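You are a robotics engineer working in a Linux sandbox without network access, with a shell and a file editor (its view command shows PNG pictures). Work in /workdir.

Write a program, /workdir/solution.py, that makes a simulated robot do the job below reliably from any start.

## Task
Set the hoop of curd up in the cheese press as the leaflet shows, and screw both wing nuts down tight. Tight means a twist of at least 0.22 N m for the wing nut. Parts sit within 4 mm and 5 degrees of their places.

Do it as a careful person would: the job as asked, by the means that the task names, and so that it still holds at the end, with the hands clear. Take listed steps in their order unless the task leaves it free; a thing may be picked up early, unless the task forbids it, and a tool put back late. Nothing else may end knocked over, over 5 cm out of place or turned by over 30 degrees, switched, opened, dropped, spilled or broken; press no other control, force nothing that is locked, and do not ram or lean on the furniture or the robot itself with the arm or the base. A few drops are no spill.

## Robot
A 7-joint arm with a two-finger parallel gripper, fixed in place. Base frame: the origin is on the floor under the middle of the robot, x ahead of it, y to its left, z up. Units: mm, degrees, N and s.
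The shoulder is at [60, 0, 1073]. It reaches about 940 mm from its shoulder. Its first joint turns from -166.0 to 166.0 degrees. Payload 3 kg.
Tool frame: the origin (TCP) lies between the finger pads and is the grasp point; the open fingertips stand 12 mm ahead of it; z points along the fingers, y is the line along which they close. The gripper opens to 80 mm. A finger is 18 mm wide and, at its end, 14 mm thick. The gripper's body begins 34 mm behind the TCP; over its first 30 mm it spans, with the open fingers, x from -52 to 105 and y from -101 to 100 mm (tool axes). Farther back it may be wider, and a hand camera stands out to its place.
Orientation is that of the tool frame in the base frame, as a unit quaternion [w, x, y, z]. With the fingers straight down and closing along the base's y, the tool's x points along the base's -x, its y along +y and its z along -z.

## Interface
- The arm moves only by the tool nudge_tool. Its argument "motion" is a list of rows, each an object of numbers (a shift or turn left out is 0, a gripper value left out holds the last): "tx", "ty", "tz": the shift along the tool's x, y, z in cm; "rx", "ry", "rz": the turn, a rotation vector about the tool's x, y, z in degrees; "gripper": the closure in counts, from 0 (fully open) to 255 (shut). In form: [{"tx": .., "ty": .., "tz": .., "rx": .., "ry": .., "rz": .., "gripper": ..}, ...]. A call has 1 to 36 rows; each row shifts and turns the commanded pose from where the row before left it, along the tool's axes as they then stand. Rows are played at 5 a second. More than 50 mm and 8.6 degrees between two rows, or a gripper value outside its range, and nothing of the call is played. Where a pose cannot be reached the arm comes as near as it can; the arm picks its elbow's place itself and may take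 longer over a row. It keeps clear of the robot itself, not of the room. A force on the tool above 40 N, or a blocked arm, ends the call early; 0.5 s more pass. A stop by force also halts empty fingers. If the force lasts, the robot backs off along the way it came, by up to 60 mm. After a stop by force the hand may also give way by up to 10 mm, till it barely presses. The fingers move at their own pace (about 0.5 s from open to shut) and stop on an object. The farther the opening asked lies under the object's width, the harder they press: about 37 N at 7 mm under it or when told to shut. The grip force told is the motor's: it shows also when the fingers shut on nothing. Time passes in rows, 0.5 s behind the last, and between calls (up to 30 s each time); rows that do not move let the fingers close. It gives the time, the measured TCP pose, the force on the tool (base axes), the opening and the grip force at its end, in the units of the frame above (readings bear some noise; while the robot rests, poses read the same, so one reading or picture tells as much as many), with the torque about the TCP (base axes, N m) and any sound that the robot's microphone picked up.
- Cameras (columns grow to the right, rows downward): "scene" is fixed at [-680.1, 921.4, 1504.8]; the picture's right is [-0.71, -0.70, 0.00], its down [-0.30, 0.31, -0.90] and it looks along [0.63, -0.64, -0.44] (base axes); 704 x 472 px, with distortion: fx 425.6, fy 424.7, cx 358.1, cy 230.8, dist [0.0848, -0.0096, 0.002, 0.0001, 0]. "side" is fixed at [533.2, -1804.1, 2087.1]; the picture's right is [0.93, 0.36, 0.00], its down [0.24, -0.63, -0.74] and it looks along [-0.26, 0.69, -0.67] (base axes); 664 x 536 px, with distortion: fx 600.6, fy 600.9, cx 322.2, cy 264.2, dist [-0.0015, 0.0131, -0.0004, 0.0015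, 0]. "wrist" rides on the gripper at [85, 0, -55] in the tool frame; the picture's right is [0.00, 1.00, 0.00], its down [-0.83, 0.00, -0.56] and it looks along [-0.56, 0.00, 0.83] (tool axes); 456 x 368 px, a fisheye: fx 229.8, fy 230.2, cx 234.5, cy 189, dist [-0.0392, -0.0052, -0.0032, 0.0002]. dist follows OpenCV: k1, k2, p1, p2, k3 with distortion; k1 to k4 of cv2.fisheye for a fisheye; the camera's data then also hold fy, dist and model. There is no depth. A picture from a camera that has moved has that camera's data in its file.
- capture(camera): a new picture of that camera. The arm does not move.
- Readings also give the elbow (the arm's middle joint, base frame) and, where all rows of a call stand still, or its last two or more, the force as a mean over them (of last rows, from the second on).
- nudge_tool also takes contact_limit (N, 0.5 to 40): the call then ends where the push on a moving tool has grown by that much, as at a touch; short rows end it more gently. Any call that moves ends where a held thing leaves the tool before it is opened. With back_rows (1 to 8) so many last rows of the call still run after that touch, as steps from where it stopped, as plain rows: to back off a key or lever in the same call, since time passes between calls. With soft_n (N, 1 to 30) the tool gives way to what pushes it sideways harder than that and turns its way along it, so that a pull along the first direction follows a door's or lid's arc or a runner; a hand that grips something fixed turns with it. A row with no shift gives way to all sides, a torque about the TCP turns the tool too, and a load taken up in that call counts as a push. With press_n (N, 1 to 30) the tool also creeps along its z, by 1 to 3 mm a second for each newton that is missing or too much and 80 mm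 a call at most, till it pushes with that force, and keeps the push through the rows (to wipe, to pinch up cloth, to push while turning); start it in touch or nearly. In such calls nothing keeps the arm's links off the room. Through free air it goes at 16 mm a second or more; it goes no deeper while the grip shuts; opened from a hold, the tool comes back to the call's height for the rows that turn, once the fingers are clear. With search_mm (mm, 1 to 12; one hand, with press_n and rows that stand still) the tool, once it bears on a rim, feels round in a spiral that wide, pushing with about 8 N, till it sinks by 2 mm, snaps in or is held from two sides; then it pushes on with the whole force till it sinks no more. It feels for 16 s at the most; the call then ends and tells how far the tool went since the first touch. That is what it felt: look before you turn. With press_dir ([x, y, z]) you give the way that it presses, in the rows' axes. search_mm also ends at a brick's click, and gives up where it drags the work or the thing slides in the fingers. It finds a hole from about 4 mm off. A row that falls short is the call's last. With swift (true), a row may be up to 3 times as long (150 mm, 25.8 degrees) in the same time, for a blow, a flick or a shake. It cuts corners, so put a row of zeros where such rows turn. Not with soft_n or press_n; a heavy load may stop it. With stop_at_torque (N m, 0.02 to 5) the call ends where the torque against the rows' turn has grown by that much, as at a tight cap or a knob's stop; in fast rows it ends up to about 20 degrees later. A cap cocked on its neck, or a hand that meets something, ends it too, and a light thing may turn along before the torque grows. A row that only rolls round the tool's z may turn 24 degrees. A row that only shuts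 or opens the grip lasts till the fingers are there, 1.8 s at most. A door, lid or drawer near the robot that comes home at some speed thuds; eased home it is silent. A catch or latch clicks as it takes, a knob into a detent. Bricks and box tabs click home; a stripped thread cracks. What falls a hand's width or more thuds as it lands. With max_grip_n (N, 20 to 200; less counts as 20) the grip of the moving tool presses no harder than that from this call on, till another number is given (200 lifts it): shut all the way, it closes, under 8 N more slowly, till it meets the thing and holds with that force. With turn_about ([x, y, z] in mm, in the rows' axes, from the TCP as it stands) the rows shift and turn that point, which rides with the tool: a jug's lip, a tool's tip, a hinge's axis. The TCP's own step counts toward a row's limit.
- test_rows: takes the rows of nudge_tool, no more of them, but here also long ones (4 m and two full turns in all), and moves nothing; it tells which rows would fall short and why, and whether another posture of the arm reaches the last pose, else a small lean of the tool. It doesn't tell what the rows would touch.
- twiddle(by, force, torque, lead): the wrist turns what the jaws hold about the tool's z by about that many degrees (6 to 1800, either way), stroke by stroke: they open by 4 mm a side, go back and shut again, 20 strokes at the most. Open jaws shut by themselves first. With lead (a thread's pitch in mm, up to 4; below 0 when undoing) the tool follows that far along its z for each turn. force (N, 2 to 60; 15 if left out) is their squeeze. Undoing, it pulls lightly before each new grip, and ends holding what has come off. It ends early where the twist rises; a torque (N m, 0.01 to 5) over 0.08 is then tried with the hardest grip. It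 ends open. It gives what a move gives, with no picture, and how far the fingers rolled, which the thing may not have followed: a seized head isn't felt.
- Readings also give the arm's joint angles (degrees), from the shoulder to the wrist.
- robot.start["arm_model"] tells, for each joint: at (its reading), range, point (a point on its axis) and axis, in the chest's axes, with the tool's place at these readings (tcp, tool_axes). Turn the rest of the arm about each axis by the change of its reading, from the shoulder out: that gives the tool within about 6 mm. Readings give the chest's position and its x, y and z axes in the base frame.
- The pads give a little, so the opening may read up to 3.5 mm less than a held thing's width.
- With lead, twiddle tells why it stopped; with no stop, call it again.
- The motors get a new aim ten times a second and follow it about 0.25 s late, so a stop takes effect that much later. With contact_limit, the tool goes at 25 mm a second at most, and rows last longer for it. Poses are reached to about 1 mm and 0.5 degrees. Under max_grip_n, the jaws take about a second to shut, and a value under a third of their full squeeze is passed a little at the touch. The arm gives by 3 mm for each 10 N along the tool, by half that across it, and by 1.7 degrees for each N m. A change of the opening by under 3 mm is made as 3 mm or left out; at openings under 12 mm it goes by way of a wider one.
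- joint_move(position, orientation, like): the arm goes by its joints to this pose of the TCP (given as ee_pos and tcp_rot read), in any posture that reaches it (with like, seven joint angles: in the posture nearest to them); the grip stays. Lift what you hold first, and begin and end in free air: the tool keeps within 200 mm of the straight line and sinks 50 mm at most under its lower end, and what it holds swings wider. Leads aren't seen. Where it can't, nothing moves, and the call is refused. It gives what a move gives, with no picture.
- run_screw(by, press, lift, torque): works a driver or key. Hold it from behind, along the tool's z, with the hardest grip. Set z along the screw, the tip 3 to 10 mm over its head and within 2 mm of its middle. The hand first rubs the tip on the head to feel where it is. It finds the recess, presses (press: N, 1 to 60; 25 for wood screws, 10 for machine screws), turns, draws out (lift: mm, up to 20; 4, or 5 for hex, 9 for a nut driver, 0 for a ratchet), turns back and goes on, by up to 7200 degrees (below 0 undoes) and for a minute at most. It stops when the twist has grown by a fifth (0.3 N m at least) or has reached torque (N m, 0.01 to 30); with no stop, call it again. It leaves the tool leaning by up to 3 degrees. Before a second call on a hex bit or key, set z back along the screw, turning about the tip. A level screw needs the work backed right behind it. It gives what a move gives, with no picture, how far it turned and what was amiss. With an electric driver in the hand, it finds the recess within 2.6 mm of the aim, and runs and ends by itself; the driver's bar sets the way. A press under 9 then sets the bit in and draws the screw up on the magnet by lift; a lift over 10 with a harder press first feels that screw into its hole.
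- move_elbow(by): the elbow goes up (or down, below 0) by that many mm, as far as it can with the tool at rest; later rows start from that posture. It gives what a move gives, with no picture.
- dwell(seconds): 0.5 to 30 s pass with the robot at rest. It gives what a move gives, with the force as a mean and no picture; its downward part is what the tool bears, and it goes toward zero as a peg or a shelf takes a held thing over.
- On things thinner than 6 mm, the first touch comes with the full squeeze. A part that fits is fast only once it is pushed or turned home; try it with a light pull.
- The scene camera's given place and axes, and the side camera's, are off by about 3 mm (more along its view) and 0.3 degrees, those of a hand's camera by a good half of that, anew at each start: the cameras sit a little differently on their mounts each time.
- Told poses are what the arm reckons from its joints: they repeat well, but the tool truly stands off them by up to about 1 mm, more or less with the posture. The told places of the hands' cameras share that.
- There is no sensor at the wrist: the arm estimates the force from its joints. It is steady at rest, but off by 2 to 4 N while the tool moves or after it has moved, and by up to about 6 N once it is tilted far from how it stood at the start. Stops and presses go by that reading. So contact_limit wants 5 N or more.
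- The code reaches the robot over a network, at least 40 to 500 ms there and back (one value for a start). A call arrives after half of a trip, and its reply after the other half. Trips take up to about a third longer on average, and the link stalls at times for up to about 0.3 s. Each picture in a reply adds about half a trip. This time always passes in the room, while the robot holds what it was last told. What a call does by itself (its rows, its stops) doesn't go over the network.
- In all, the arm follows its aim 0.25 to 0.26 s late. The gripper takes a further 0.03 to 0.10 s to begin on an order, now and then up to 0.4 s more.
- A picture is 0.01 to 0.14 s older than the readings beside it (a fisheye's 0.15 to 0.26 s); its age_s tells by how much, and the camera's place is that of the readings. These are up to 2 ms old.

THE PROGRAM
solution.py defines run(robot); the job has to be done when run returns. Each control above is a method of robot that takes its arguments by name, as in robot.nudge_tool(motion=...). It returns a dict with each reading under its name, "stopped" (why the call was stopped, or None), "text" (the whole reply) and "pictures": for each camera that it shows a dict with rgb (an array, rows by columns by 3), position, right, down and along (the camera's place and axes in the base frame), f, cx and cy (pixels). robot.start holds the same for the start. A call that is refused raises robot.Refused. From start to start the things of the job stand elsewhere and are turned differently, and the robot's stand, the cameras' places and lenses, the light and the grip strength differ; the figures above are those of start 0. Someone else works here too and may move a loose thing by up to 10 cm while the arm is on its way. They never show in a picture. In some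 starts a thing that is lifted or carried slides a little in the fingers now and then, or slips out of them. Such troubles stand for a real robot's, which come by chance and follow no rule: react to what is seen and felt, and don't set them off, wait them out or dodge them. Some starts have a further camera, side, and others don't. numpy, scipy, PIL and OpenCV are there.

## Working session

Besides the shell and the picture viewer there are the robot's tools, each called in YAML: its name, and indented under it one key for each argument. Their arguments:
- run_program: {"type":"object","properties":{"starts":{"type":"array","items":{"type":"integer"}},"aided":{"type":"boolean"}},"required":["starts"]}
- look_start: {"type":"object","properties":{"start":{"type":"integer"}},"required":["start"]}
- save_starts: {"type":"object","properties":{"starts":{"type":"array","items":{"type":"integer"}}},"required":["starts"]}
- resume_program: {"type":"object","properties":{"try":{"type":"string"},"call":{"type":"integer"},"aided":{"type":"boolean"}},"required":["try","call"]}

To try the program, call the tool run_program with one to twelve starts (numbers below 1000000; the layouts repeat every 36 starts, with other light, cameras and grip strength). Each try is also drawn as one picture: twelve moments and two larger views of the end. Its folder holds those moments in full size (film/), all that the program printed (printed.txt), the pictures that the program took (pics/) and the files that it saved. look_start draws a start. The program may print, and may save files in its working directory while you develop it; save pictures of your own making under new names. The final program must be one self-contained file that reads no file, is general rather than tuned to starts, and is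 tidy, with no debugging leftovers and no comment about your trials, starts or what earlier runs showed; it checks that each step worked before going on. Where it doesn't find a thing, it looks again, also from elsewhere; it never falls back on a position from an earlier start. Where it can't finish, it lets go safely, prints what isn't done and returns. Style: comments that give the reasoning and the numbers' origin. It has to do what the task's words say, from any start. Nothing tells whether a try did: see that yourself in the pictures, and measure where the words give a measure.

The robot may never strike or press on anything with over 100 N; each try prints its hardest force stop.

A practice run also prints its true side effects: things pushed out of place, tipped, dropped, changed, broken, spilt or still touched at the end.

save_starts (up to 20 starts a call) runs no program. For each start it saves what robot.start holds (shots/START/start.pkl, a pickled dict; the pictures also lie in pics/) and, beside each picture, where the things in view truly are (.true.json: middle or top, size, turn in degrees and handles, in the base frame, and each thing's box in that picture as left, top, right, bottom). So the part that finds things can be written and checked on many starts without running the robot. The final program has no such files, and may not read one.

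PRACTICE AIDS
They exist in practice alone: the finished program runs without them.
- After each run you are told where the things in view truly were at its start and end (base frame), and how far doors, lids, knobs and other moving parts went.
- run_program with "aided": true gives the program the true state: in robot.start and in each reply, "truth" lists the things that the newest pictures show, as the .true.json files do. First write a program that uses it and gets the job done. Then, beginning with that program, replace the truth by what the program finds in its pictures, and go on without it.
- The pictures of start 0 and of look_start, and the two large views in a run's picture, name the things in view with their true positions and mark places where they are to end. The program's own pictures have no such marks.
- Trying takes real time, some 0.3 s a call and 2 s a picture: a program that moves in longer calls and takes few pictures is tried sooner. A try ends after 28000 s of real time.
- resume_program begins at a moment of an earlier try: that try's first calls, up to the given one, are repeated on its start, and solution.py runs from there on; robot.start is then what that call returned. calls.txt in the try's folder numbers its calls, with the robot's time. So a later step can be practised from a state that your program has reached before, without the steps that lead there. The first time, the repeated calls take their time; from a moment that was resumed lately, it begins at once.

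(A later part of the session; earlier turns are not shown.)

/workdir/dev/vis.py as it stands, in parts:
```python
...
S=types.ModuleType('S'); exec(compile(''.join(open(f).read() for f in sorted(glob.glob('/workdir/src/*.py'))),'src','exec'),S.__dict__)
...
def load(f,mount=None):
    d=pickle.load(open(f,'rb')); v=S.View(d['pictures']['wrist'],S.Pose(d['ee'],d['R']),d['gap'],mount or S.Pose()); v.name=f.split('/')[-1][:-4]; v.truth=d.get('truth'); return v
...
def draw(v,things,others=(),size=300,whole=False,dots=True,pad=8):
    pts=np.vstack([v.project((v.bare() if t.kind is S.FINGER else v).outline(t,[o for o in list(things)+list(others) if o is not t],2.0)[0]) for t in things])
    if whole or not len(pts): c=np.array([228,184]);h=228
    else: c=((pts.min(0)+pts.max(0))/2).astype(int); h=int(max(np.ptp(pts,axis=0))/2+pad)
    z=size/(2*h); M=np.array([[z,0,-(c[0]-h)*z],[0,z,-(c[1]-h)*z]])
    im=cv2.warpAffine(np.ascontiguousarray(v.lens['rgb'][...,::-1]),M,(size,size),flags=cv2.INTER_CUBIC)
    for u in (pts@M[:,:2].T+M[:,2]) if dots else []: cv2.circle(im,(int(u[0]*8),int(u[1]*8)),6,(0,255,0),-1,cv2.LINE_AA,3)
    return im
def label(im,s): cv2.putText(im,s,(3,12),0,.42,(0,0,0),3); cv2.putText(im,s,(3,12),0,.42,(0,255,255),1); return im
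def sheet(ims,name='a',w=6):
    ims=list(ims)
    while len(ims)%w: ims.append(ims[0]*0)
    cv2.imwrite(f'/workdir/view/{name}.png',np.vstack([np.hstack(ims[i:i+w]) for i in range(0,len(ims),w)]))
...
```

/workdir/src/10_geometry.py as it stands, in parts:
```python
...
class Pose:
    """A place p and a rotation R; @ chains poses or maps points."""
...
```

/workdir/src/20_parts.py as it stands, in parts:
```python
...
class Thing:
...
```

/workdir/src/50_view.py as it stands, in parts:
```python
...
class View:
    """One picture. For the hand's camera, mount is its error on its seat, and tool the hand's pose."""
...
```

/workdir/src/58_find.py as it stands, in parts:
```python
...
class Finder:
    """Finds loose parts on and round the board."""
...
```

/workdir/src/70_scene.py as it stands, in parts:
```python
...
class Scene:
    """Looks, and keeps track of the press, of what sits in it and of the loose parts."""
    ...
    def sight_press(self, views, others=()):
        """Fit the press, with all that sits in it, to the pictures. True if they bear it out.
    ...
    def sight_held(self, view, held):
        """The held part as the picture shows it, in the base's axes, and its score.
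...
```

```bash
cd /workdir; cut -c1-210 runs/015_start36/log.txt | sed -e "s/stopped in row \([0-9]*\): the force.*/row \1/" | grep -v '^     ' | sed -n '8,200p'
```

```text
[  30   54.7]    nudge_tool {'contact_limit': 6} STOP row 8
[  30   54.7] lower True off [ 0.7  0.1 -0.6  0.7  0.2  0.1] F[ 1.5 -0.6  1.4] gap 3.9 q[ 40.  30.   8. 130. -29.   9. -60.] 
[  35   59.7] sight_press True press base tilt0.1/0 err[-0.1  1.6 -0.2] dyaw-0.1 
[  35   59.7] sight_seated score 0.74 drip pan tilt0.7/0 err[-0.2  1.2 -0.3] in press [-0.2  0.3 24.4] 
[  35   59.7] put_in ==== done drip pan cpu4.6
[  35   59.7] decide drain cup tilt1 at[-171.  -102.5   13.7] lean1 pitch0 cost0.0 gap20 press=True steps1 
[  39   66.7] relocate drain cup tilt0.4/0 err[-0.4  0.9  0.1] moved 1.4 
[  39   66.7] decide drain cup tilt0 at[-172.2 -103.    14.2] lean0 pitch0 cost0.0 gap20 press=True steps1 
[  44   75.2]    nudge_tool {} STOP stopped in row 5: the held thing left the tool; the commanded pose is now the measured one F [1.6, -0.9, 0.9] T [0.23, 0.38, -0.1] gap 0.0 q [ 48.  30.  21. 121. -19.  32. -5
[  45   76.3] pick TROUBLE the drain cup isn't in the fingers
[  45   76.3] put_in TROUBLE the drain cup isn't in the fingers
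[  58   92.4] sight_press True press base tilt0.0/0 err[ 1.6  0.  -0.5] dyaw0.1 
[  58   92.4] survey 
[  58   92.4] decide drain cup tilt0 at[-171.4  -99.5   14. ] lean0 pitch0 cost0.0 gap20 press=True steps1 
[  62  103.9] relocate drain cup tilt0.3/0 err[-0.9 -1.   0.2] moved 1.8 
[  62  103.9] decide drain cup tilt0 at[-171.9 -101.2   14.3] lean0 pitch0 cost0.0 gap20 press=True steps1 
[  66  111.8] pick gap 3.4 F[ 0.8 -1.9 -2.4] 
[  69  116.2] sight_held score 0.62 drain cup tilt0.5/0 err[-0.5 -0.4 -0.3] slid [ 1.  -0.5  0.7 -0.2 -0.4 -0.6] 
[  69  116.2] sight_press True press base tilt0.0/0 err[ 0.1 -0.  -0.2] dyaw-0.3 
[  76  124.5]    nudge_tool {'contact_limit': 6} STOP row 8
[  76  124.5] lower True off [ 0.5  0.4 -0.3 -0.1 -0.2  0.1] F[ 1.5 -1.1  2.4] gap 3.4 q[ 44.  30.   5. 120.  -5.  31.  67.] 
[  81  129.5] sight_press True press base tilt0.1/0 err[ 0.1 -0.2 -0.3] dyaw-0.4 
[  81  129.5] sight_seated score 0.76 drain cup tilt0.3/0 err[-1.6 -1.   0.2] in press [ 0.   1.  29.5] 
[  81  129.5] put_in ==== done drain cup cpu2.3
[  81  129.5] decide hoop tilt1 at[-303.7  -27.2   45.3] lean1 pitch0 cost0.0 gap20 press=True steps1 
[  85  135.9] relocate hoop tilt0.1/0 err[-1.  -1.2 -0.6] moved 2.7 
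[  85  135.9] decide hoop tilt0 at[-303.6  -29.7   44.6] lean0 pitch0 cost0.0 gap20 press=True steps1 
[  89  143.5] pick gap 3.6 F[-0.6 -0.2 -4. ] 
[  92  149.2] sight_held score 0.70 hoop tilt0.4/0 err[-0.9 -1.  -0.8] slid [-0.4 -2.3  0.7  0.4 -0.   0.1] 
[  92  149.2] sight_press True press base tilt0.1/0 err[-0.3 -0.3 -0.4] dyaw-0.1 
[  99  158.1]    nudge_tool {'contact_limit': 6} STOP row 12
[  99  158.1] lower True off [-0.2 -0.4 -0.6 -0.  -0.1 -0. ] F[ 0.7 -1.  -0.4] gap 3.6 q[ 44.  22.   5. 121.  -3.  37.  67.] 
[ 104  163.0] sight_press True press base tilt0.1/0 err[-0.2 -0.3 -0.3] dyaw-0.2 
[ 104  163.0] sight_seated score 0.73 hoop tilt0.2/0 err[-0.9 -0.8 -0.5] in press [-0.5  1.8 33.8] 
[ 104  163.0] put_in ==== done hoop cpu2.4
[ 104  163.0] decide follower tilt0 at[275.8  85.9  20.3] lean0 pitch0 cost0.0 gap41 press=True steps1 
[ 108  170.4] relocate follower tilt0.4/0 err[ 0.2 -1.  -0.3] moved 1.5 
[ 108  170.4] decide follower tilt0 at[274.4  85.7  19.9] lean0 pitch0 cost0.0 gap41 press=True steps1 
[ 112  178.2] pick gap 23.9 F[ 0.6  1.6 -1.5] 
[ 113  180.2]    nudge_tool {} STOP stopped in row 6: the held thing left the tool; the commanded pose is now the measured one F [1.1, 1.1, -0.6] T [-0.11, 0.23, -0.14] gap 0.0 q [28. 29. -1. 87.  0. 64. 43.]
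[ 114  181.3] put_in TROUBLE the follower isn't in the fingers
[ 127  196.9] sight_press True press base tilt0.1/0 err[ 1.4 -0.6 -0.1] dyaw0.1 
[ 127  196.9] survey 
[ 127  196.9] decide follower tilt0 at[274.8  84.   20.5] lean0 pitch0 cost0.0 gap41 press=True steps1 
[ 131  207.6] relocate follower tilt0.2/0 err[-0.1  1.  -0.2] moved 2.6 
[ 131  207.6] decide follower tilt0 at[272.7  85.5  20. ] lean0 pitch0 cost0.0 gap41 press=True steps1 
[ 135  215.7] pick gap 22.9 F[ 1.5  0.1 -2.2] cpu1.5
[ 138  221.6] sight_held score 0.66 follower tilt0.4/0 err[-0.2  0.7  0.4] slid [-0.4  0.1 -0.3 -0.1 -0.3  0. ] 
[ 138  221.6] sight_press True press base tilt0.1/0 err[ 0.2  1.2 -0.6] dyaw0.1 
[ 142  228.0]    nudge_tool {'contact_limit': 6} STOP row 13
[ 143  229.3]    nudge_tool {'contact_limit': 6} STOP row 3
[ 144  230.7]    nudge_tool {'contact_limit': 9} STOP row 4
[ 145  232.2]    nudge_tool {'contact_limit': 10} STOP row 4
[ 145  232.2] lower False off [ 0.3  0.2  4.6  0.1 -0.2  0. ] F[ 0.2 -0.7  4.5] gap 22.9 q[ 38.  27.  14. 111. -10.  43. -32.] 
[ 149  236.3] sight_held score 0.72 follower tilt0.7/1 err[-0.2  1.1  0. ] slid [ 0.3  0.1  4.1 -0.1  0.3  0. ] 
[ 149  236.3] sight_press True press base tilt0.1/0 err[ 0.4  1.3 -0.5] dyaw-0.0 
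[ 151  241.2]    nudge_tool {'contact_limit': 6} STOP row 14
[ 151  241.2] lower True off [ 0.3 -0.1  0.6  0.1  0.2  0. ] F[-0.4 -1.8  4. ] gap 22.9 q[ 37.  27.  15. 111.  -9.  43. -33.] 
[ 156  246.1] sight_press True press base tilt0.1/0 err[ 0.6  1.4 -0.6] dyaw-0.2 
[ 156  246.1] sight_seated score 0.65 follower tilt0.7/0 err[ 0.3  0.8 -0.1] in press [-1.   1.5 94.5] 
[ 156  246.1] put_in ==== done follower cpu3.0
[ 156  246.1] decide pusher block tilt0 at[323.4  -2.7  17.3] lean0 pitch0 cost0.0 gap60 press=True steps1 
[ 160  254.2] relocate pusher block tilt0.8/0 err[-0.1  1.2 -2.1] moved 3.5 
[ 160  254.2] decide pusher block tilt1 at[320.9  -0.5  16.1] lean1 pitch0 cost0.0 gap60 press=True steps1 
[ 164  262.6] pick gap 43.9 F[1.8 0.7 0.1] cpu1.8
[ 165  264.5]    nudge_tool {} STOP stopped in row 4: the held thing left the tool; the commanded pose is now the measured one F [-0.6, 1.0, -0.1] T [-0.14, 0.15, -0.1] gap 0.0 q [ 14.  21.   7. 108.  -2.  51. 
[ 166  265.8] put_in TROUBLE the pusher block isn't in the fingers
[ 179  282.4] sight_press True press base tilt0.0/0 err[ 1.4 -0.2 -0.4] dyaw0.2 
[ 179  282.4] survey 
[ 179  282.4] decide pusher block tilt0 at[322.5  -2.5  17. ] lean0 pitch0 cost0.0 gap60 press=True steps1 
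[ 183  294.5] relocate pusher block tilt0.5/0 err[ 0.   0.9 -1.7] moved 2.4 
[ 183  294.5] decide pusher block tilt0 at[320.5  -1.3  16.4] lean0 pitch0 cost0.0 gap60 press=True steps1 
[ 187  303.7] pick gap 42.1 F[ 2.1  1.1 -2.3] cpu1.6
[ 190  309.7] sight_held score 0.53 pusher block tilt2.4/2 err[-0.2  1.1 -1.6] slid [-2.2 -0.1 19.   0.4 -2.4  0. ] 
[ 190  309.7] sight_press True press base tilt0.1/0 err[ 0.5  1.4 -0.6] dyaw0.1 
[ 193  312.2] sight_held score 0.67 pusher block tilt1.3/1 err[-0.4  1.1 -1.9] slid [-0.2  0.   0.2  0.2 -1.1  0. ] 
[ 193  312.2] sight_press True press base tilt0.1/0 err[ 0.8  1.4 -0.6] dyaw-0.0 
[ 197  317.9]    nudge_tool {'contact_limit': 6} STOP row 9
[ 197  317.9] lower True off [-0.2  0.  -1.2  0.1  0.   0. ] F[ 1.8 -0.2  2.6] gap 42.1 q[ 33.  26.  20. 108. -13.  51. -31.] 
[ 202  322.6] sight_press True press base tilt0.1/0 err[ 0.5  1.3 -1. ] dyaw0.0 
[ 202  322.6] sight_seated score 0.59 pusher block tilt1.0/0 err[-0.2  0.1 -1.6] in press [ -0.7   2.1 117.4] 
[ 202  322.6] put_in ==== done pusher block cpu2.8
[ 202  322.6] decide cross bar tilt0 at[ 40.  -99.8   8.6] lean0 pitch0 cost0.0 gap47 press=True steps1 
[ 206  329.1] relocate cross bar tilt0.2/0 err[-0.3  1.  -0.5] dyaw-0.3 moved 1.7 
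[ 206  329.1] decide cross bar tilt0 at[ 38.4 -99.3   8.7] lean0 pitch0 cost0.0 gap47 press=True steps1 
[ 210  336.4] pick gap 29.4 F[ 0.2 -0.7 -2. ] 
[ 213  340.7] sight_held score 0.81 cross bar tilt0.2/0 err[-1.1  0.5 -0.4] dyaw0.1 slid [-0.2  0.2  0.6  0.2 -0.2 -0.1] 
[ 213  340.7] sight_press True press base tilt0.1/0 err[ 0.5  1.9 -0.4] dyaw-0.7 
[ 220  352.5]    nudge_tool {'contact_limit': 6} STOP row 26
[ 220  352.5] lower True off [ 0.4 -0.3 -0.9 -0.1  0.   0.5] F[-0.1 -0.5  2.5] gap 29.4 q[ 28.  24.  22. 111. -13.  48. -79.] 
[ 225  357.3] sight_press True press base tilt0.1/0 err[ 0.   1.7 -1.1] dyaw-0.9 
[ 225  357.3] sight_seated score 0.64 cross bar tilt0.1/0 err[-0.6  1.1 -1.2] dyaw-0.4 in press [ -0.7   0.1 154.1] 
[ 225  357.3] put_in ==== done cross bar cpu1.6
[ 225  357.3] decide spring tilt0 at[247.2 -42.9  14.7] lean0 pitch0 cost0.0 gap35 press=True steps1 
[ 229  364.0] relocate spring tilt0.2/0 err[ 0.2 -0.1 -0.3] moved 1.4 
[ 229  364.0] decide spring tilt0 at[246.6 -41.7  14.8] lean0 pitch0 cost0.0 gap35 press=True steps1 
[ 235  373.6] pick gap 18.2 F[ 1.7 -1.  -0.8] cpu1.8
[ 238  378.7] sight_held score 0.55 spring tilt4.7/0 err[-1.9  2.1 -1.3] slid [-4.1  0.3  1.4  0.2 -4.9  0. ] 
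[ 238  378.7] sight_press True press base tilt0.1/0 err[-0.3  1.6 -1. ] dyaw-0.7 
[ 241  381.2] sight_held score 0.56 spring tilt3.3/5 err[-0.7  0.9 -1.2] slid [-0.1 -0.2 -0.6  0.4 -3.6  0.1] 
[ 241  381.2] sight_press True press base tilt0.1/0 err[-0.   1.8 -0.9] dyaw-0.6 
[ 244  384.9]    nudge_tool {'contact_limit': 6} STOP row 4
[ 245  390.0]    nudge_tool {'press_n': 6, 'search_mm': 4} STOP stopped in row 2: it sank and bears again, or is held from two sides; the commanded pose is now the measured one F [1.9, 0.5, 0.0] T [0.22, 0.55, 
[ 246  391.4]    nudge_tool {'contact_limit': 6} STOP row 4
[ 247  392.9]    nudge_tool {'contact_limit': 9} STOP row 4
[ 248  394.3]    nudge_tool {'contact_limit': 10} STOP row 4
[ 248  394.3] lower False off [-2.3 -0.6 27.7  0.2  0.  -0.4] F[0.  0.8 1.3] gap 18.2 q[ 38.  24.  26. 102. -20.  61. -60.] 
[ 252  398.3] sight_held score 0.57 spring tilt0.7/8 err[-0.7  1.1 -2. ] slid [-0.4  0.   0.   0.2 -0.9  0. ] 
[ 252  398.3] sight_press True press base tilt0.1/0 err[ 0.1  1.7 -1.1] dyaw-0.7 
[ 258  404.7]    nudge_tool {'contact_limit': 6} STOP row 4
[ 259  410.0]    nudge_tool {'press_n': 6, 'search_mm': 4} STOP stopped in row 2: it sank and bears again, or is held from two sides; the commanded pose is now the measured one F [-1.4, 1.1, 1.3] T [-0.02, -0.0
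[ 260  411.4]    nudge_tool {'contact_limit': 6} STOP row 3
[ 261  412.8]    nudge_tool {'contact_limit': 9} STOP row 4
[ 262  414.3]    nudge_tool {'contact_limit': 10} STOP row 4
[ 262  414.3] lower False off [-2.4 -0.5 28.5  0.1  0.4  0.1] F[-1.1 -1.3  2.1] gap 18.2 q[ 38.  24.  26. 101. -21.  62. -62.] 
[ 266  418.2] sight_held score 0.56 spring tilt0.2/9 err[-1.4  1.4 -2.3] slid [-0.3  0.  -0.1  0.1  0.   0. ] 
[ 266  418.2] sight_press True press base tilt0.1/0 err[-0.   1.8 -1.1] dyaw-0.7 
[ 273  425.4]    nudge_tool {'contact_limit': 6} STOP row 4
[ 274  430.8]    nudge_tool {'press_n': 6, 'search_mm': 4} STOP stopped in row 2: it sank and bears again, or is held from two sides; the commanded pose is now the measured one F [1.2, -1.0, 2.2] T [0.19, 0.42,
[ 275  432.2]    nudge_tool {'contact_limit': 6} STOP row 3
[ 276  433.6]    nudge_tool {'contact_limit': 9} STOP row 4
[ 277  435.1]    nudge_tool {'contact_limit': 10} STOP row 4
[ 277  435.1] lower False off [-2.3 -0.6 26.   0.8  0.5  0.5] F[0.7 0.2 1.5] gap 18.2 q[ 37.  24.  27. 102. -21.  61. -62.] 
[ 278  436.8] put_in TROUBLE the spring doesn't go into its place
[ 281  441.6] sight_held score 0.59 spring tilt2.8/8 err[-2.5  0.7 -1.9] slid [-0.1 -0.6  0.5  0.1  2.6  0.1] 
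[ 282  444.9]    nudge_tool {'contact_limit': 6} STOP row 11
[ 282  444.9] lower True off [-1.   0.5 -1.  -0.8 -2.7 -0. ] F[ 0.1 -0.6  3.1] gap 18.2 q[ 28.  25.  12. 139. -47.  18. -82.] 
[ 298  467.5] sight_press True press base tilt0.0/0 err[ 1.8  0.2 -0.9] dyaw-0.8 
[ 298  467.5] survey 
[ 298  467.5] decide spring tilt0 at[ 83.8 -98.6  14.3] lean0 pitch0 cost0.0 gap35 press=True steps1 
[ 302  475.5] relocate spring tilt0.3/0 err[-0.7 -0.5 -0.8] moved 0.9 
[ 302  475.5] decide spring tilt0 at[ 83.1 -99.1  14.4] lean0 pitch0 cost0.0 gap35 press=True steps1 
[ 306  483.5] pick gap 18.2 F[ 0.7  0.7 -0.6] cpu1.8
[ 309  488.5] sight_held score 0.55 spring tilt2.0/0 err[ 1.   4.4 -4.3] slid [-6.3  0.5  2.8 -0.5 -2.1 -0. ] 
[ 309  488.5] sight_press True press base tilt0.1/0 err[ 0.8  0.9 -1.1] dyaw-0.7 
[ 312  491.0] sight_held score 0.57 spring tilt0.3/2 err[ 1.4  6.4 -4.6] slid [-1.4  0.   0.7 -0.1  0.1 -0. ] 
[ 312  491.0] sight_press True press base tilt0.0/0 err[ 0.9  1.1 -1. ] dyaw-0.7 
[ 317  496.9]    nudge_tool {'contact_limit': 6} STOP row 5
[ 318  505.2]    nudge_tool {'press_n': 6, 'search_mm': 4} STOP stopped in row 2: it sank and bears again, or is held from two sides; the commanded pose is now the measured one F [-1.0, -0.8, 1.1] T [0.11, 0.02
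[ 319  506.5] lower True off [ 0.1  4.2 -3.9  0.  -0.1  0.2] F[-0.6  0.4 -0.4] gap 18.2 q[ 33.  26.  29. 105. -16.  55.  -5.] 
[ 324  511.5] sight_press True press base tilt0.0/0 err[0.9 0.5 0.1] dyaw1.0 
[ 324  511.5] sight_seated score 0.24 spring tilt0.5/4 err[0.5 7.5 4.8] in press [ 87.1  -6.1 170.7] 
[ 324  511.5] put_in TROUBLE the spring doesn't sit right
[ 337  527.0] sight_press True press base tilt0.2/0 err[ 1.6 -0.5  0.6] dyaw4.7 
[ 337  527.0] survey 
[ 337  527.0] decide TROUBLE no way to grip the spring
[ 337  527.0] pick TROUBLE no way to grip the spring
[ 337  527.0] put_in TROUBLE no way to grip the spring
[ 339  537.9] END cpu 63.568355505
```

```bash
cd /workdir && cat > dev/lg.sh <<'EOF'
#!/bin/bash
# lg.sh run from-pattern [n] : compact log
cut -c1-330 /workdir/runs/$1/log.txt | sed -e "s/stopped in row \([0-9]*\): the force.*/row \1/" -e 's/; the commanded pose is now the measured one//' -e 's/press base //' -e 's/nudge_tool //' -e 's/   */ /g' | cut -c1-170 | sed -n "/$2/,\$p" | head -${3:-60}
EOF
chmod +x dev/lg.sh; dev/lg.sh 015_start37 "done cross bar" 24; echo; dev/lg.sh 015_start40 "done cross bar" 36; echo; dev/lg.sh 015_start41 "done pusher" 30
```

```text
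[ 159 274.9] put_in ==== done cross bar cpu1.7
[ 159 274.9] decide spring tilt0 at[ 151.4 -146.4 13.8] lean0 pitch0 cost0.0 gap35 press=True steps1 
[ 163 281.6] relocate spring tilt4.3/0 err[-1.9 0.4 -1.6] moved 2.8 
[ 163 281.6] decide spring tilt4 at[ 148.7 -147. 13.7] lean4 pitch0 cost0.0 gap35 press=True steps1 
[ 167 289.6] pick gap 18.3 F[ 0.6 -0.2 -3.6] cpu2.0
[ 170 294.5] sight_held score 0.40 spring tilt8.4/4 err[-1.8 0.3 -2.3] slid [-2.4 0.3 -0.2 -0.1 -8.4 -0. ] 
[ 170 294.5] sight_press True tilt0.1/0 err[-1.6 -0.3 -0.7] dyaw-0.4 
[ 173 297.5] sight_held score 0.47 spring tilt1.1/12 err[-1.6 -0.1 -2.1] slid [-0.2 0.2 -0. -0.5 -1. -0.1] 
[ 173 297.5] sight_press True tilt0.2/0 err[-1.3 -0.1 -0.8] dyaw-0.3 
[ 180 305.0] {'contact_limit': 6} STOP row 4
[ 181 312.7] {'press_n': 6, 'search_mm': 4} STOP stopped in row 2: it sank and bears again, or is held from two sides F [0.3, 0.3, 0.4] T [-0.29, 0.17, 0.11] gap 18.3 q [
[ 182 314.1] {'contact_limit': 6} STOP row 4
[ 183 315.6] {'contact_limit': 9} STOP row 4
[ 184 317.1] {'contact_limit': 10} STOP row 4
[ 184 317.1] lower False off [-1.6 1.6 33.8 -0.3 0.4 0. ] F[ 0.3 0.4 -0.6] gap 18.3 q[ 24. 38. 26. 81. -27. 67. -78.] 
[ 188 321.0] sight_held score 0.48 spring tilt0.4/14 err[-0.4 -0.3 -1.8] slid [ 0.7 0. -0.2 -0.3 -0.1 -0. ] 
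[ 188 321.0] sight_press True tilt0.2/0 err[-1.3 -0.1 -0.8] dyaw-0.3 
[ 195 328.4] {'contact_limit': 6} STOP row 5
[ 196 332.7] {'press_n': 6, 'search_mm': 4} STOP stopped in row 2: it sank and bears again, or is held from two sides F [0.6, -0.1, -0.6] T [-0.07, 0.21, -0.04] gap 18.3 
[ 197 334.1] {'contact_limit': 6} STOP row 3
[ 198 335.6] {'contact_limit': 9} STOP row 4
[ 199 337.1] {'contact_limit': 10} STOP row 4
[ 199 337.1] lower False off [-1.3 0.8 33.6 0.4 0.5 0.1] F[ 0.8 0.4 -0.4] gap 18.3 q[ 24. 38. 26. 82. -27. 65. -78.] 
[ 203 341.0] sight_held score 0.46 spring tilt0.9/13 err[-0.7 0. -1.3] slid [ 0.8 -0.5 -0.6 0.3 0.6 0. ] 

[ 167 295.7] put_in ==== done cross bar cpu2.6
[ 167 295.7] decide spring tilt0 at[ 234.4 -134.8 15. ] lean0 pitch0 cost0.0 gap35 press=True steps1 
[ 171 303.1] relocate spring tilt0.2/0 err[ 0.1 0.5 -0.8] moved 2.2 
[ 171 303.1] decide spring tilt0 at[ 233.3 -133. 14.4] lean0 pitch0 cost0.0 gap35 press=True steps1 
[ 175 311.8] pick gap 18.2 F[ 0.7 0.2 -1.9] cpu1.9
[ 178 317.4] sight_held score 0.60 spring tilt2.9/0 err[-2.7 3.5 -2.7] slid [-5.1 -0.1 2.4 -0.3 -3.1 -0. ] 
[ 178 317.4] sight_press True tilt0.1/0 err[-0.4 0.9 -0.2] dyaw-0.2 
[ 180 321.0] {'contact_limit': 6} STOP row 6
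[ 181 328.9] {'press_n': 6, 'search_mm': 4} STOP stopped in row 2: it sank and bears again, or is held from two sides F [-0.3, 0.3, 0.8] T [-0.09, 0.02, 0.09] gap 18.2 q 
[ 182 330.3] lower True off [-1.8 2. -3.6 0.2 0. 0. ] F[ 0.1 1. -1.2] gap 18.2 q[ 63. 41. 9. 77. -10. 64. -61.] 
[ 187 335.6] sight_press True tilt0.0/0 err[-0.2 0.7 -0.7] dyaw-0.2 
[ 187 335.6] sight_seated score 0.31 spring tilt0.3/4 err[0.1 1. 5.5] in press [ 82.1 0.1 173.1] 
[ 187 335.6] put_in ==== done spring cpu2.8
[ 187 335.6] decide spring tilt0 at[357.1 86.5 2.9] lean0 pitch0 cost0.0 gap35 press=True steps1 
[ 191 344.0] relocate spring tilt0.2/0 err[ 0.3 1. -1.2] moved 3.5 
[ 191 344.0] decide spring tilt0 at[354.3 88.4 2. ] lean0 pitch0 cost0.0 gap35 press=True steps1 
[ 195 352.7] pick gap 17.7 F[0.2 0. 0.1] cpu1.7
[ 198 358.6] sight_held score 0.53 spring tilt1.7/0 err[-3.7 4. -4.3] slid [-4.6 -1.1 2.7 -0. -1.8 -0. ] 
[ 198 358.6] sight_press True tilt0.2/0 err[-0.2 1.2 -0.2] dyaw0.6 
[ 205 367.5] {'contact_limit': 6} STOP row 6
[ 206 375.6] {'press_n': 6, 'search_mm': 4} STOP stopped in row 2: it sank and bears again, or is held from two sides F [1.0, -0.3, 0.1] T [-0.07, 0.1, 0.12] gap 17.7 q [
[ 207 377.0] lower True off [-2.9 2.6 -4.4 -0.3 0.4 -0. ] F[ 1.2 -0.1 -1.7] gap 17.7 q[ 50. 31. 8. 93. -7. 57. -74.] 
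[ 212 382.3] sight_press True tilt0.1/0 err[0.1 1.2 0.6] dyaw-0.2 
[ 212 382.3] sight_seated score 0.20 spring tilt0.9/1 err[-4.7 2.8 4.4] in press [-78.1 1. 170.9] 
[ 212 382.3] put_in TROUBLE the spring doesn't sit right
[ 225 402.5] sight_press True tilt0.2/0 err[ 0.8 -0.3 0.7] dyaw-5.3 
[ 225 402.5] survey 
 collar tilt0.0/0 err[ 0. -1.4 -0.2]
 collar tilt0.0/0 err[-0.3 -1.3 -0.2]
 wing nut tilt0.1/0 err[-0.3 -1. -0.7] dyaw1.2
 wing nut tilt0.0/0 err[-0.1 -1.8 -0.4] dyaw-0.7 cpu2.6
[ 236 418.1] sight_press True tilt0.2/0 err[ 0.8 -0.7 0.6] dyaw-5.5 
[ 236 418.1] survey 
 collar tilt0.0/0 err[-0.2 -1.5 -0. ]
 collar tilt0.0/0 err[-0.4 -1.4 -0.1]
 wing nut tilt0.0/0 err[-0.2 -2. -0.1] dyaw-1.7

[ 120 197.2] put_in ==== done pusher block cpu2.9
[ 120 197.2] decide cross bar tilt0 at[ 20.9 -83.2 7.9] lean0 pitch0 cost0.0 gap47 press=True steps1 
[ 124 203.2] relocate cross bar tilt0.0/0 err[ 0.4 -0.9 -0.7] dyaw-0.4 moved 1.8 
[ 124 203.2] decide cross bar tilt0 at[ 21.9 -84.5 8.6] lean0 pitch0 cost0.0 gap47 press=True steps1 
[ 128 210.1] pick gap 29.4 F[ 0.5 -0.9 -1. ] 
[ 131 214.1] sight_held score 0.85 cross bar tilt0.6/1 err[ 0.4 -0.5 -0.5] dyaw0.2 slid [ 0.2 0.6 -0.3 0.2 -0.2 -0.1] 
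[ 131 214.1] sight_press True tilt0.1/0 err[ 1.1 -0.3 -0.9] dyaw-0.7 
[ 138 221.4] {'contact_limit': 6} STOP row 9
[ 139 222.6] {'contact_limit': 6} STOP row 3
[ 140 223.9] {'contact_limit': 9} STOP row 4
[ 141 225.1] {'contact_limit': 10} STOP row 3
[ 141 225.1] lower False off [ 0.6 -0.2 52. 0.4 0.3 0.3] F[-4.1 -3.1 1. ] gap 29.4 q[ 57. 12. -20. 120. 6. 49. -101.] 
[ 145 228.3] sight_held score 0.82 cross bar tilt6.0/6 err[-0. -0.7 -0.6] dyaw0.3 slid [-0.9 0. -4.3 -0.1 -6.3 -0.3] 
[ 145 228.3] sight_press True tilt0.1/0 err[ 1.1 -0.4 -1. ] dyaw-0.7 
[ 148 230.5] sight_held score 0.79 cross bar tilt0.3/0 err[-0.7 -0.9 -1.2] dyaw0.3 slid [-0. 0.3 0. -0. 0.1 0. ] 
[ 148 230.5] sight_press True tilt0.1/0 err[ 0.7 -0.5 -0.5] dyaw-0.6 
[ 155 237.8] {'contact_limit': 6} STOP row 9
[ 156 239.7] {'contact_limit': 6} STOP row 7
[ 157 240.9] {'contact_limit': 9} STOP row 3
[ 158 242.2] {'contact_limit': 10} STOP row 4
[ 158 242.2] lower False off [ 0. -1.1 41. -0.3 0. 0.1] F[-0.7 -1.9 -0.2] gap 29.4 q[ 57. 12. -19. 121. -3. 47. -93.] 
[ 162 245.9] sight_held score 0.74 cross bar tilt5.8/6 err[-0.7 -0.3 -0.5] dyaw0.7 slid [-0.8 -0.1 -3.6 -0.1 -5.4 -0.3] 
[ 162 245.9] sight_press True tilt0.1/0 err[ 0.7 -0.4 -1. ] dyaw-0.6 
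[ 165 248.0] sight_held score 0.73 cross bar tilt0.7/1 err[-0.3 -0.6 -0.9] dyaw0.6 slid [ 0.1 -0.1 0.3 -0.2 -0.1 0. ] 
[ 165 248.0] sight_press True tilt0.0/0 err[ 0.8 -0.6 -0.7] dyaw-0.7 
[ 172 254.5] {'contact_limit': 6} STOP row 5
[ 173 259.5] {'press_n': 6, 'search_mm': 4} STOP stopped in row 2: it sank and bears again, or is held from two sides F [0.1, -1.4, -0.8] T [0.05, -0.02, -0.01] gap 29.4 
[ 174 260.7] {'contact_limit': 6} STOP row 3
[ 175 262.0] {'contact_limit': 9} STOP row 4
[ 176 263.4] {'contact_limit': 10} STOP row 4
```

```bash
cd /workdir && cat >> dev/vis.py <<'EOF'
KINDS={k.name:k for k in (S.BASE,S.PAN,S.CUP,S.HOOP,S.FOLLOWER,S.BLOCK,S.BAR,S.SPRING,S.COLLAR,S.NUT,S.BOARD)}
def undump(d): return d and S.Thing(KINDS[d[0]],S.Pose(d[1],d[2]))
def look(run,n):
    """(view, scene, held) of a logged look"""
    d=pickle.load(open(f'/workdir/runs/{run}/L{n:04d}.pkl' if isinstance(n,int) else n,'rb')); st=d['state']
    lens=dict(d['lens'],rgb=cv2.imdecode(d['png'],1)); v=S.View(lens,S.Pose(d['ee'],d['R']),d['gap'],S.Pose(*st['mount'])); v.truth=d['truth']; v.caller=d['caller']; v.q=d['q']; v.name=f'{run[-2:]}:{n if isinstance(n,int) else int(n[-8:-4])}'
    sc=S.Scene.__new__(S.Scene); sc.board,sc.base=undump(st['board']),undump(st['base']); sc.stack=[undump(t) for t in st['stack']]; sc.loose=[undump(t) for t in st['loose']]; sc.mount=v.mount
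    sc.finder=S.Finder.__new__(S.Finder); sc.finder.board=sc.board; sc.finder.white=white(run,sc.board)
    return v,sc,undump(d['held'])
_W={}
def white(run,board):
    if run not in _W:
        ds=[pickle.load(open(f,'rb')) for f in sorted(glob.glob(f'/workdir/runs/{run}/L*.pkl'))[:4]]
        b=undump(ds[-1]['state']['board'])
        _W[run]=S.Finder(b,[S.View(dict(d['lens'],rgb=cv2.imdecode(d['png'],1)),S.Pose(d['ee'],d['R']),d['gap']) for d in ds[:3]]).white
    return _W[run]
def looks(run,caller=None):
    for f in sorted(glob.glob(f'/workdir/runs/{run}/L*.pkl')):
        if caller is None or pickle.load(open(f,'rb'))['caller']==caller: yield look(run,f)
EOF
cd dev && cat > t3.py <<'EOF'
from vis import *
ims=[]
for run in ('015_start36','015_start37','015_start40'):
    k=0
    for v,sc,h in looks(run,'line_up'):
        if h.kind is S.SPRING and k<3:
            t,score=sc.sight_held(v,h); k+=1
            ims+=[label(draw(v,[t],[],300,dots=False,pad=25),v.name),draw(v,[t],[],300,pad=25)]
sheet(ims,w=6)
EOF
python3 t3.py
```

```text
(no output)
```

View /workdir/view/a.png

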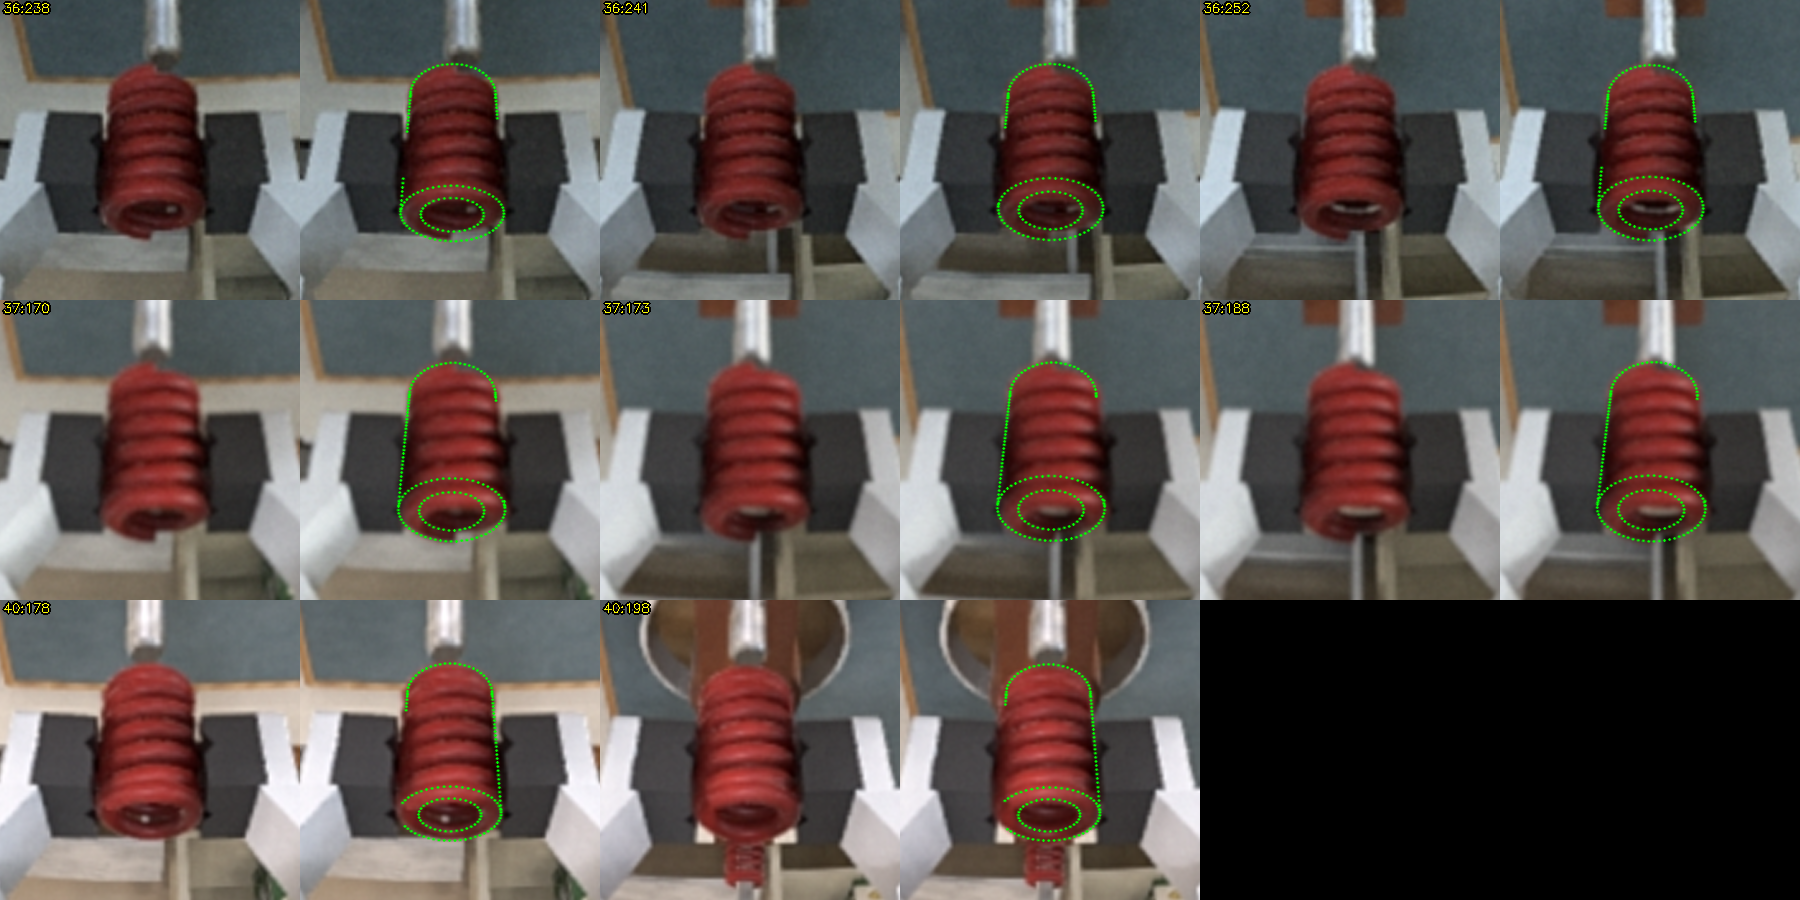

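```bash
cd /workdir/dev && cat > t3.py <<'EOF'
from vis import *
ims=[]
for run in ('015_start36','015_start37','015_start40','015_start41'):
    for v,sc,h in looks(run,'line_up'):
        if h.kind is S.BAR:
            t,score=sc.sight_held(v,h); sc.sight_press([v],[t])
            ims+=[label(draw(v,[t]+sc.press,[],900,pad=5)[:,150:750],v.name)]; break
sheet(ims[:1]+ims[2:],w=3)
EOF
python3 t3.py
```

```text
(no output)
```

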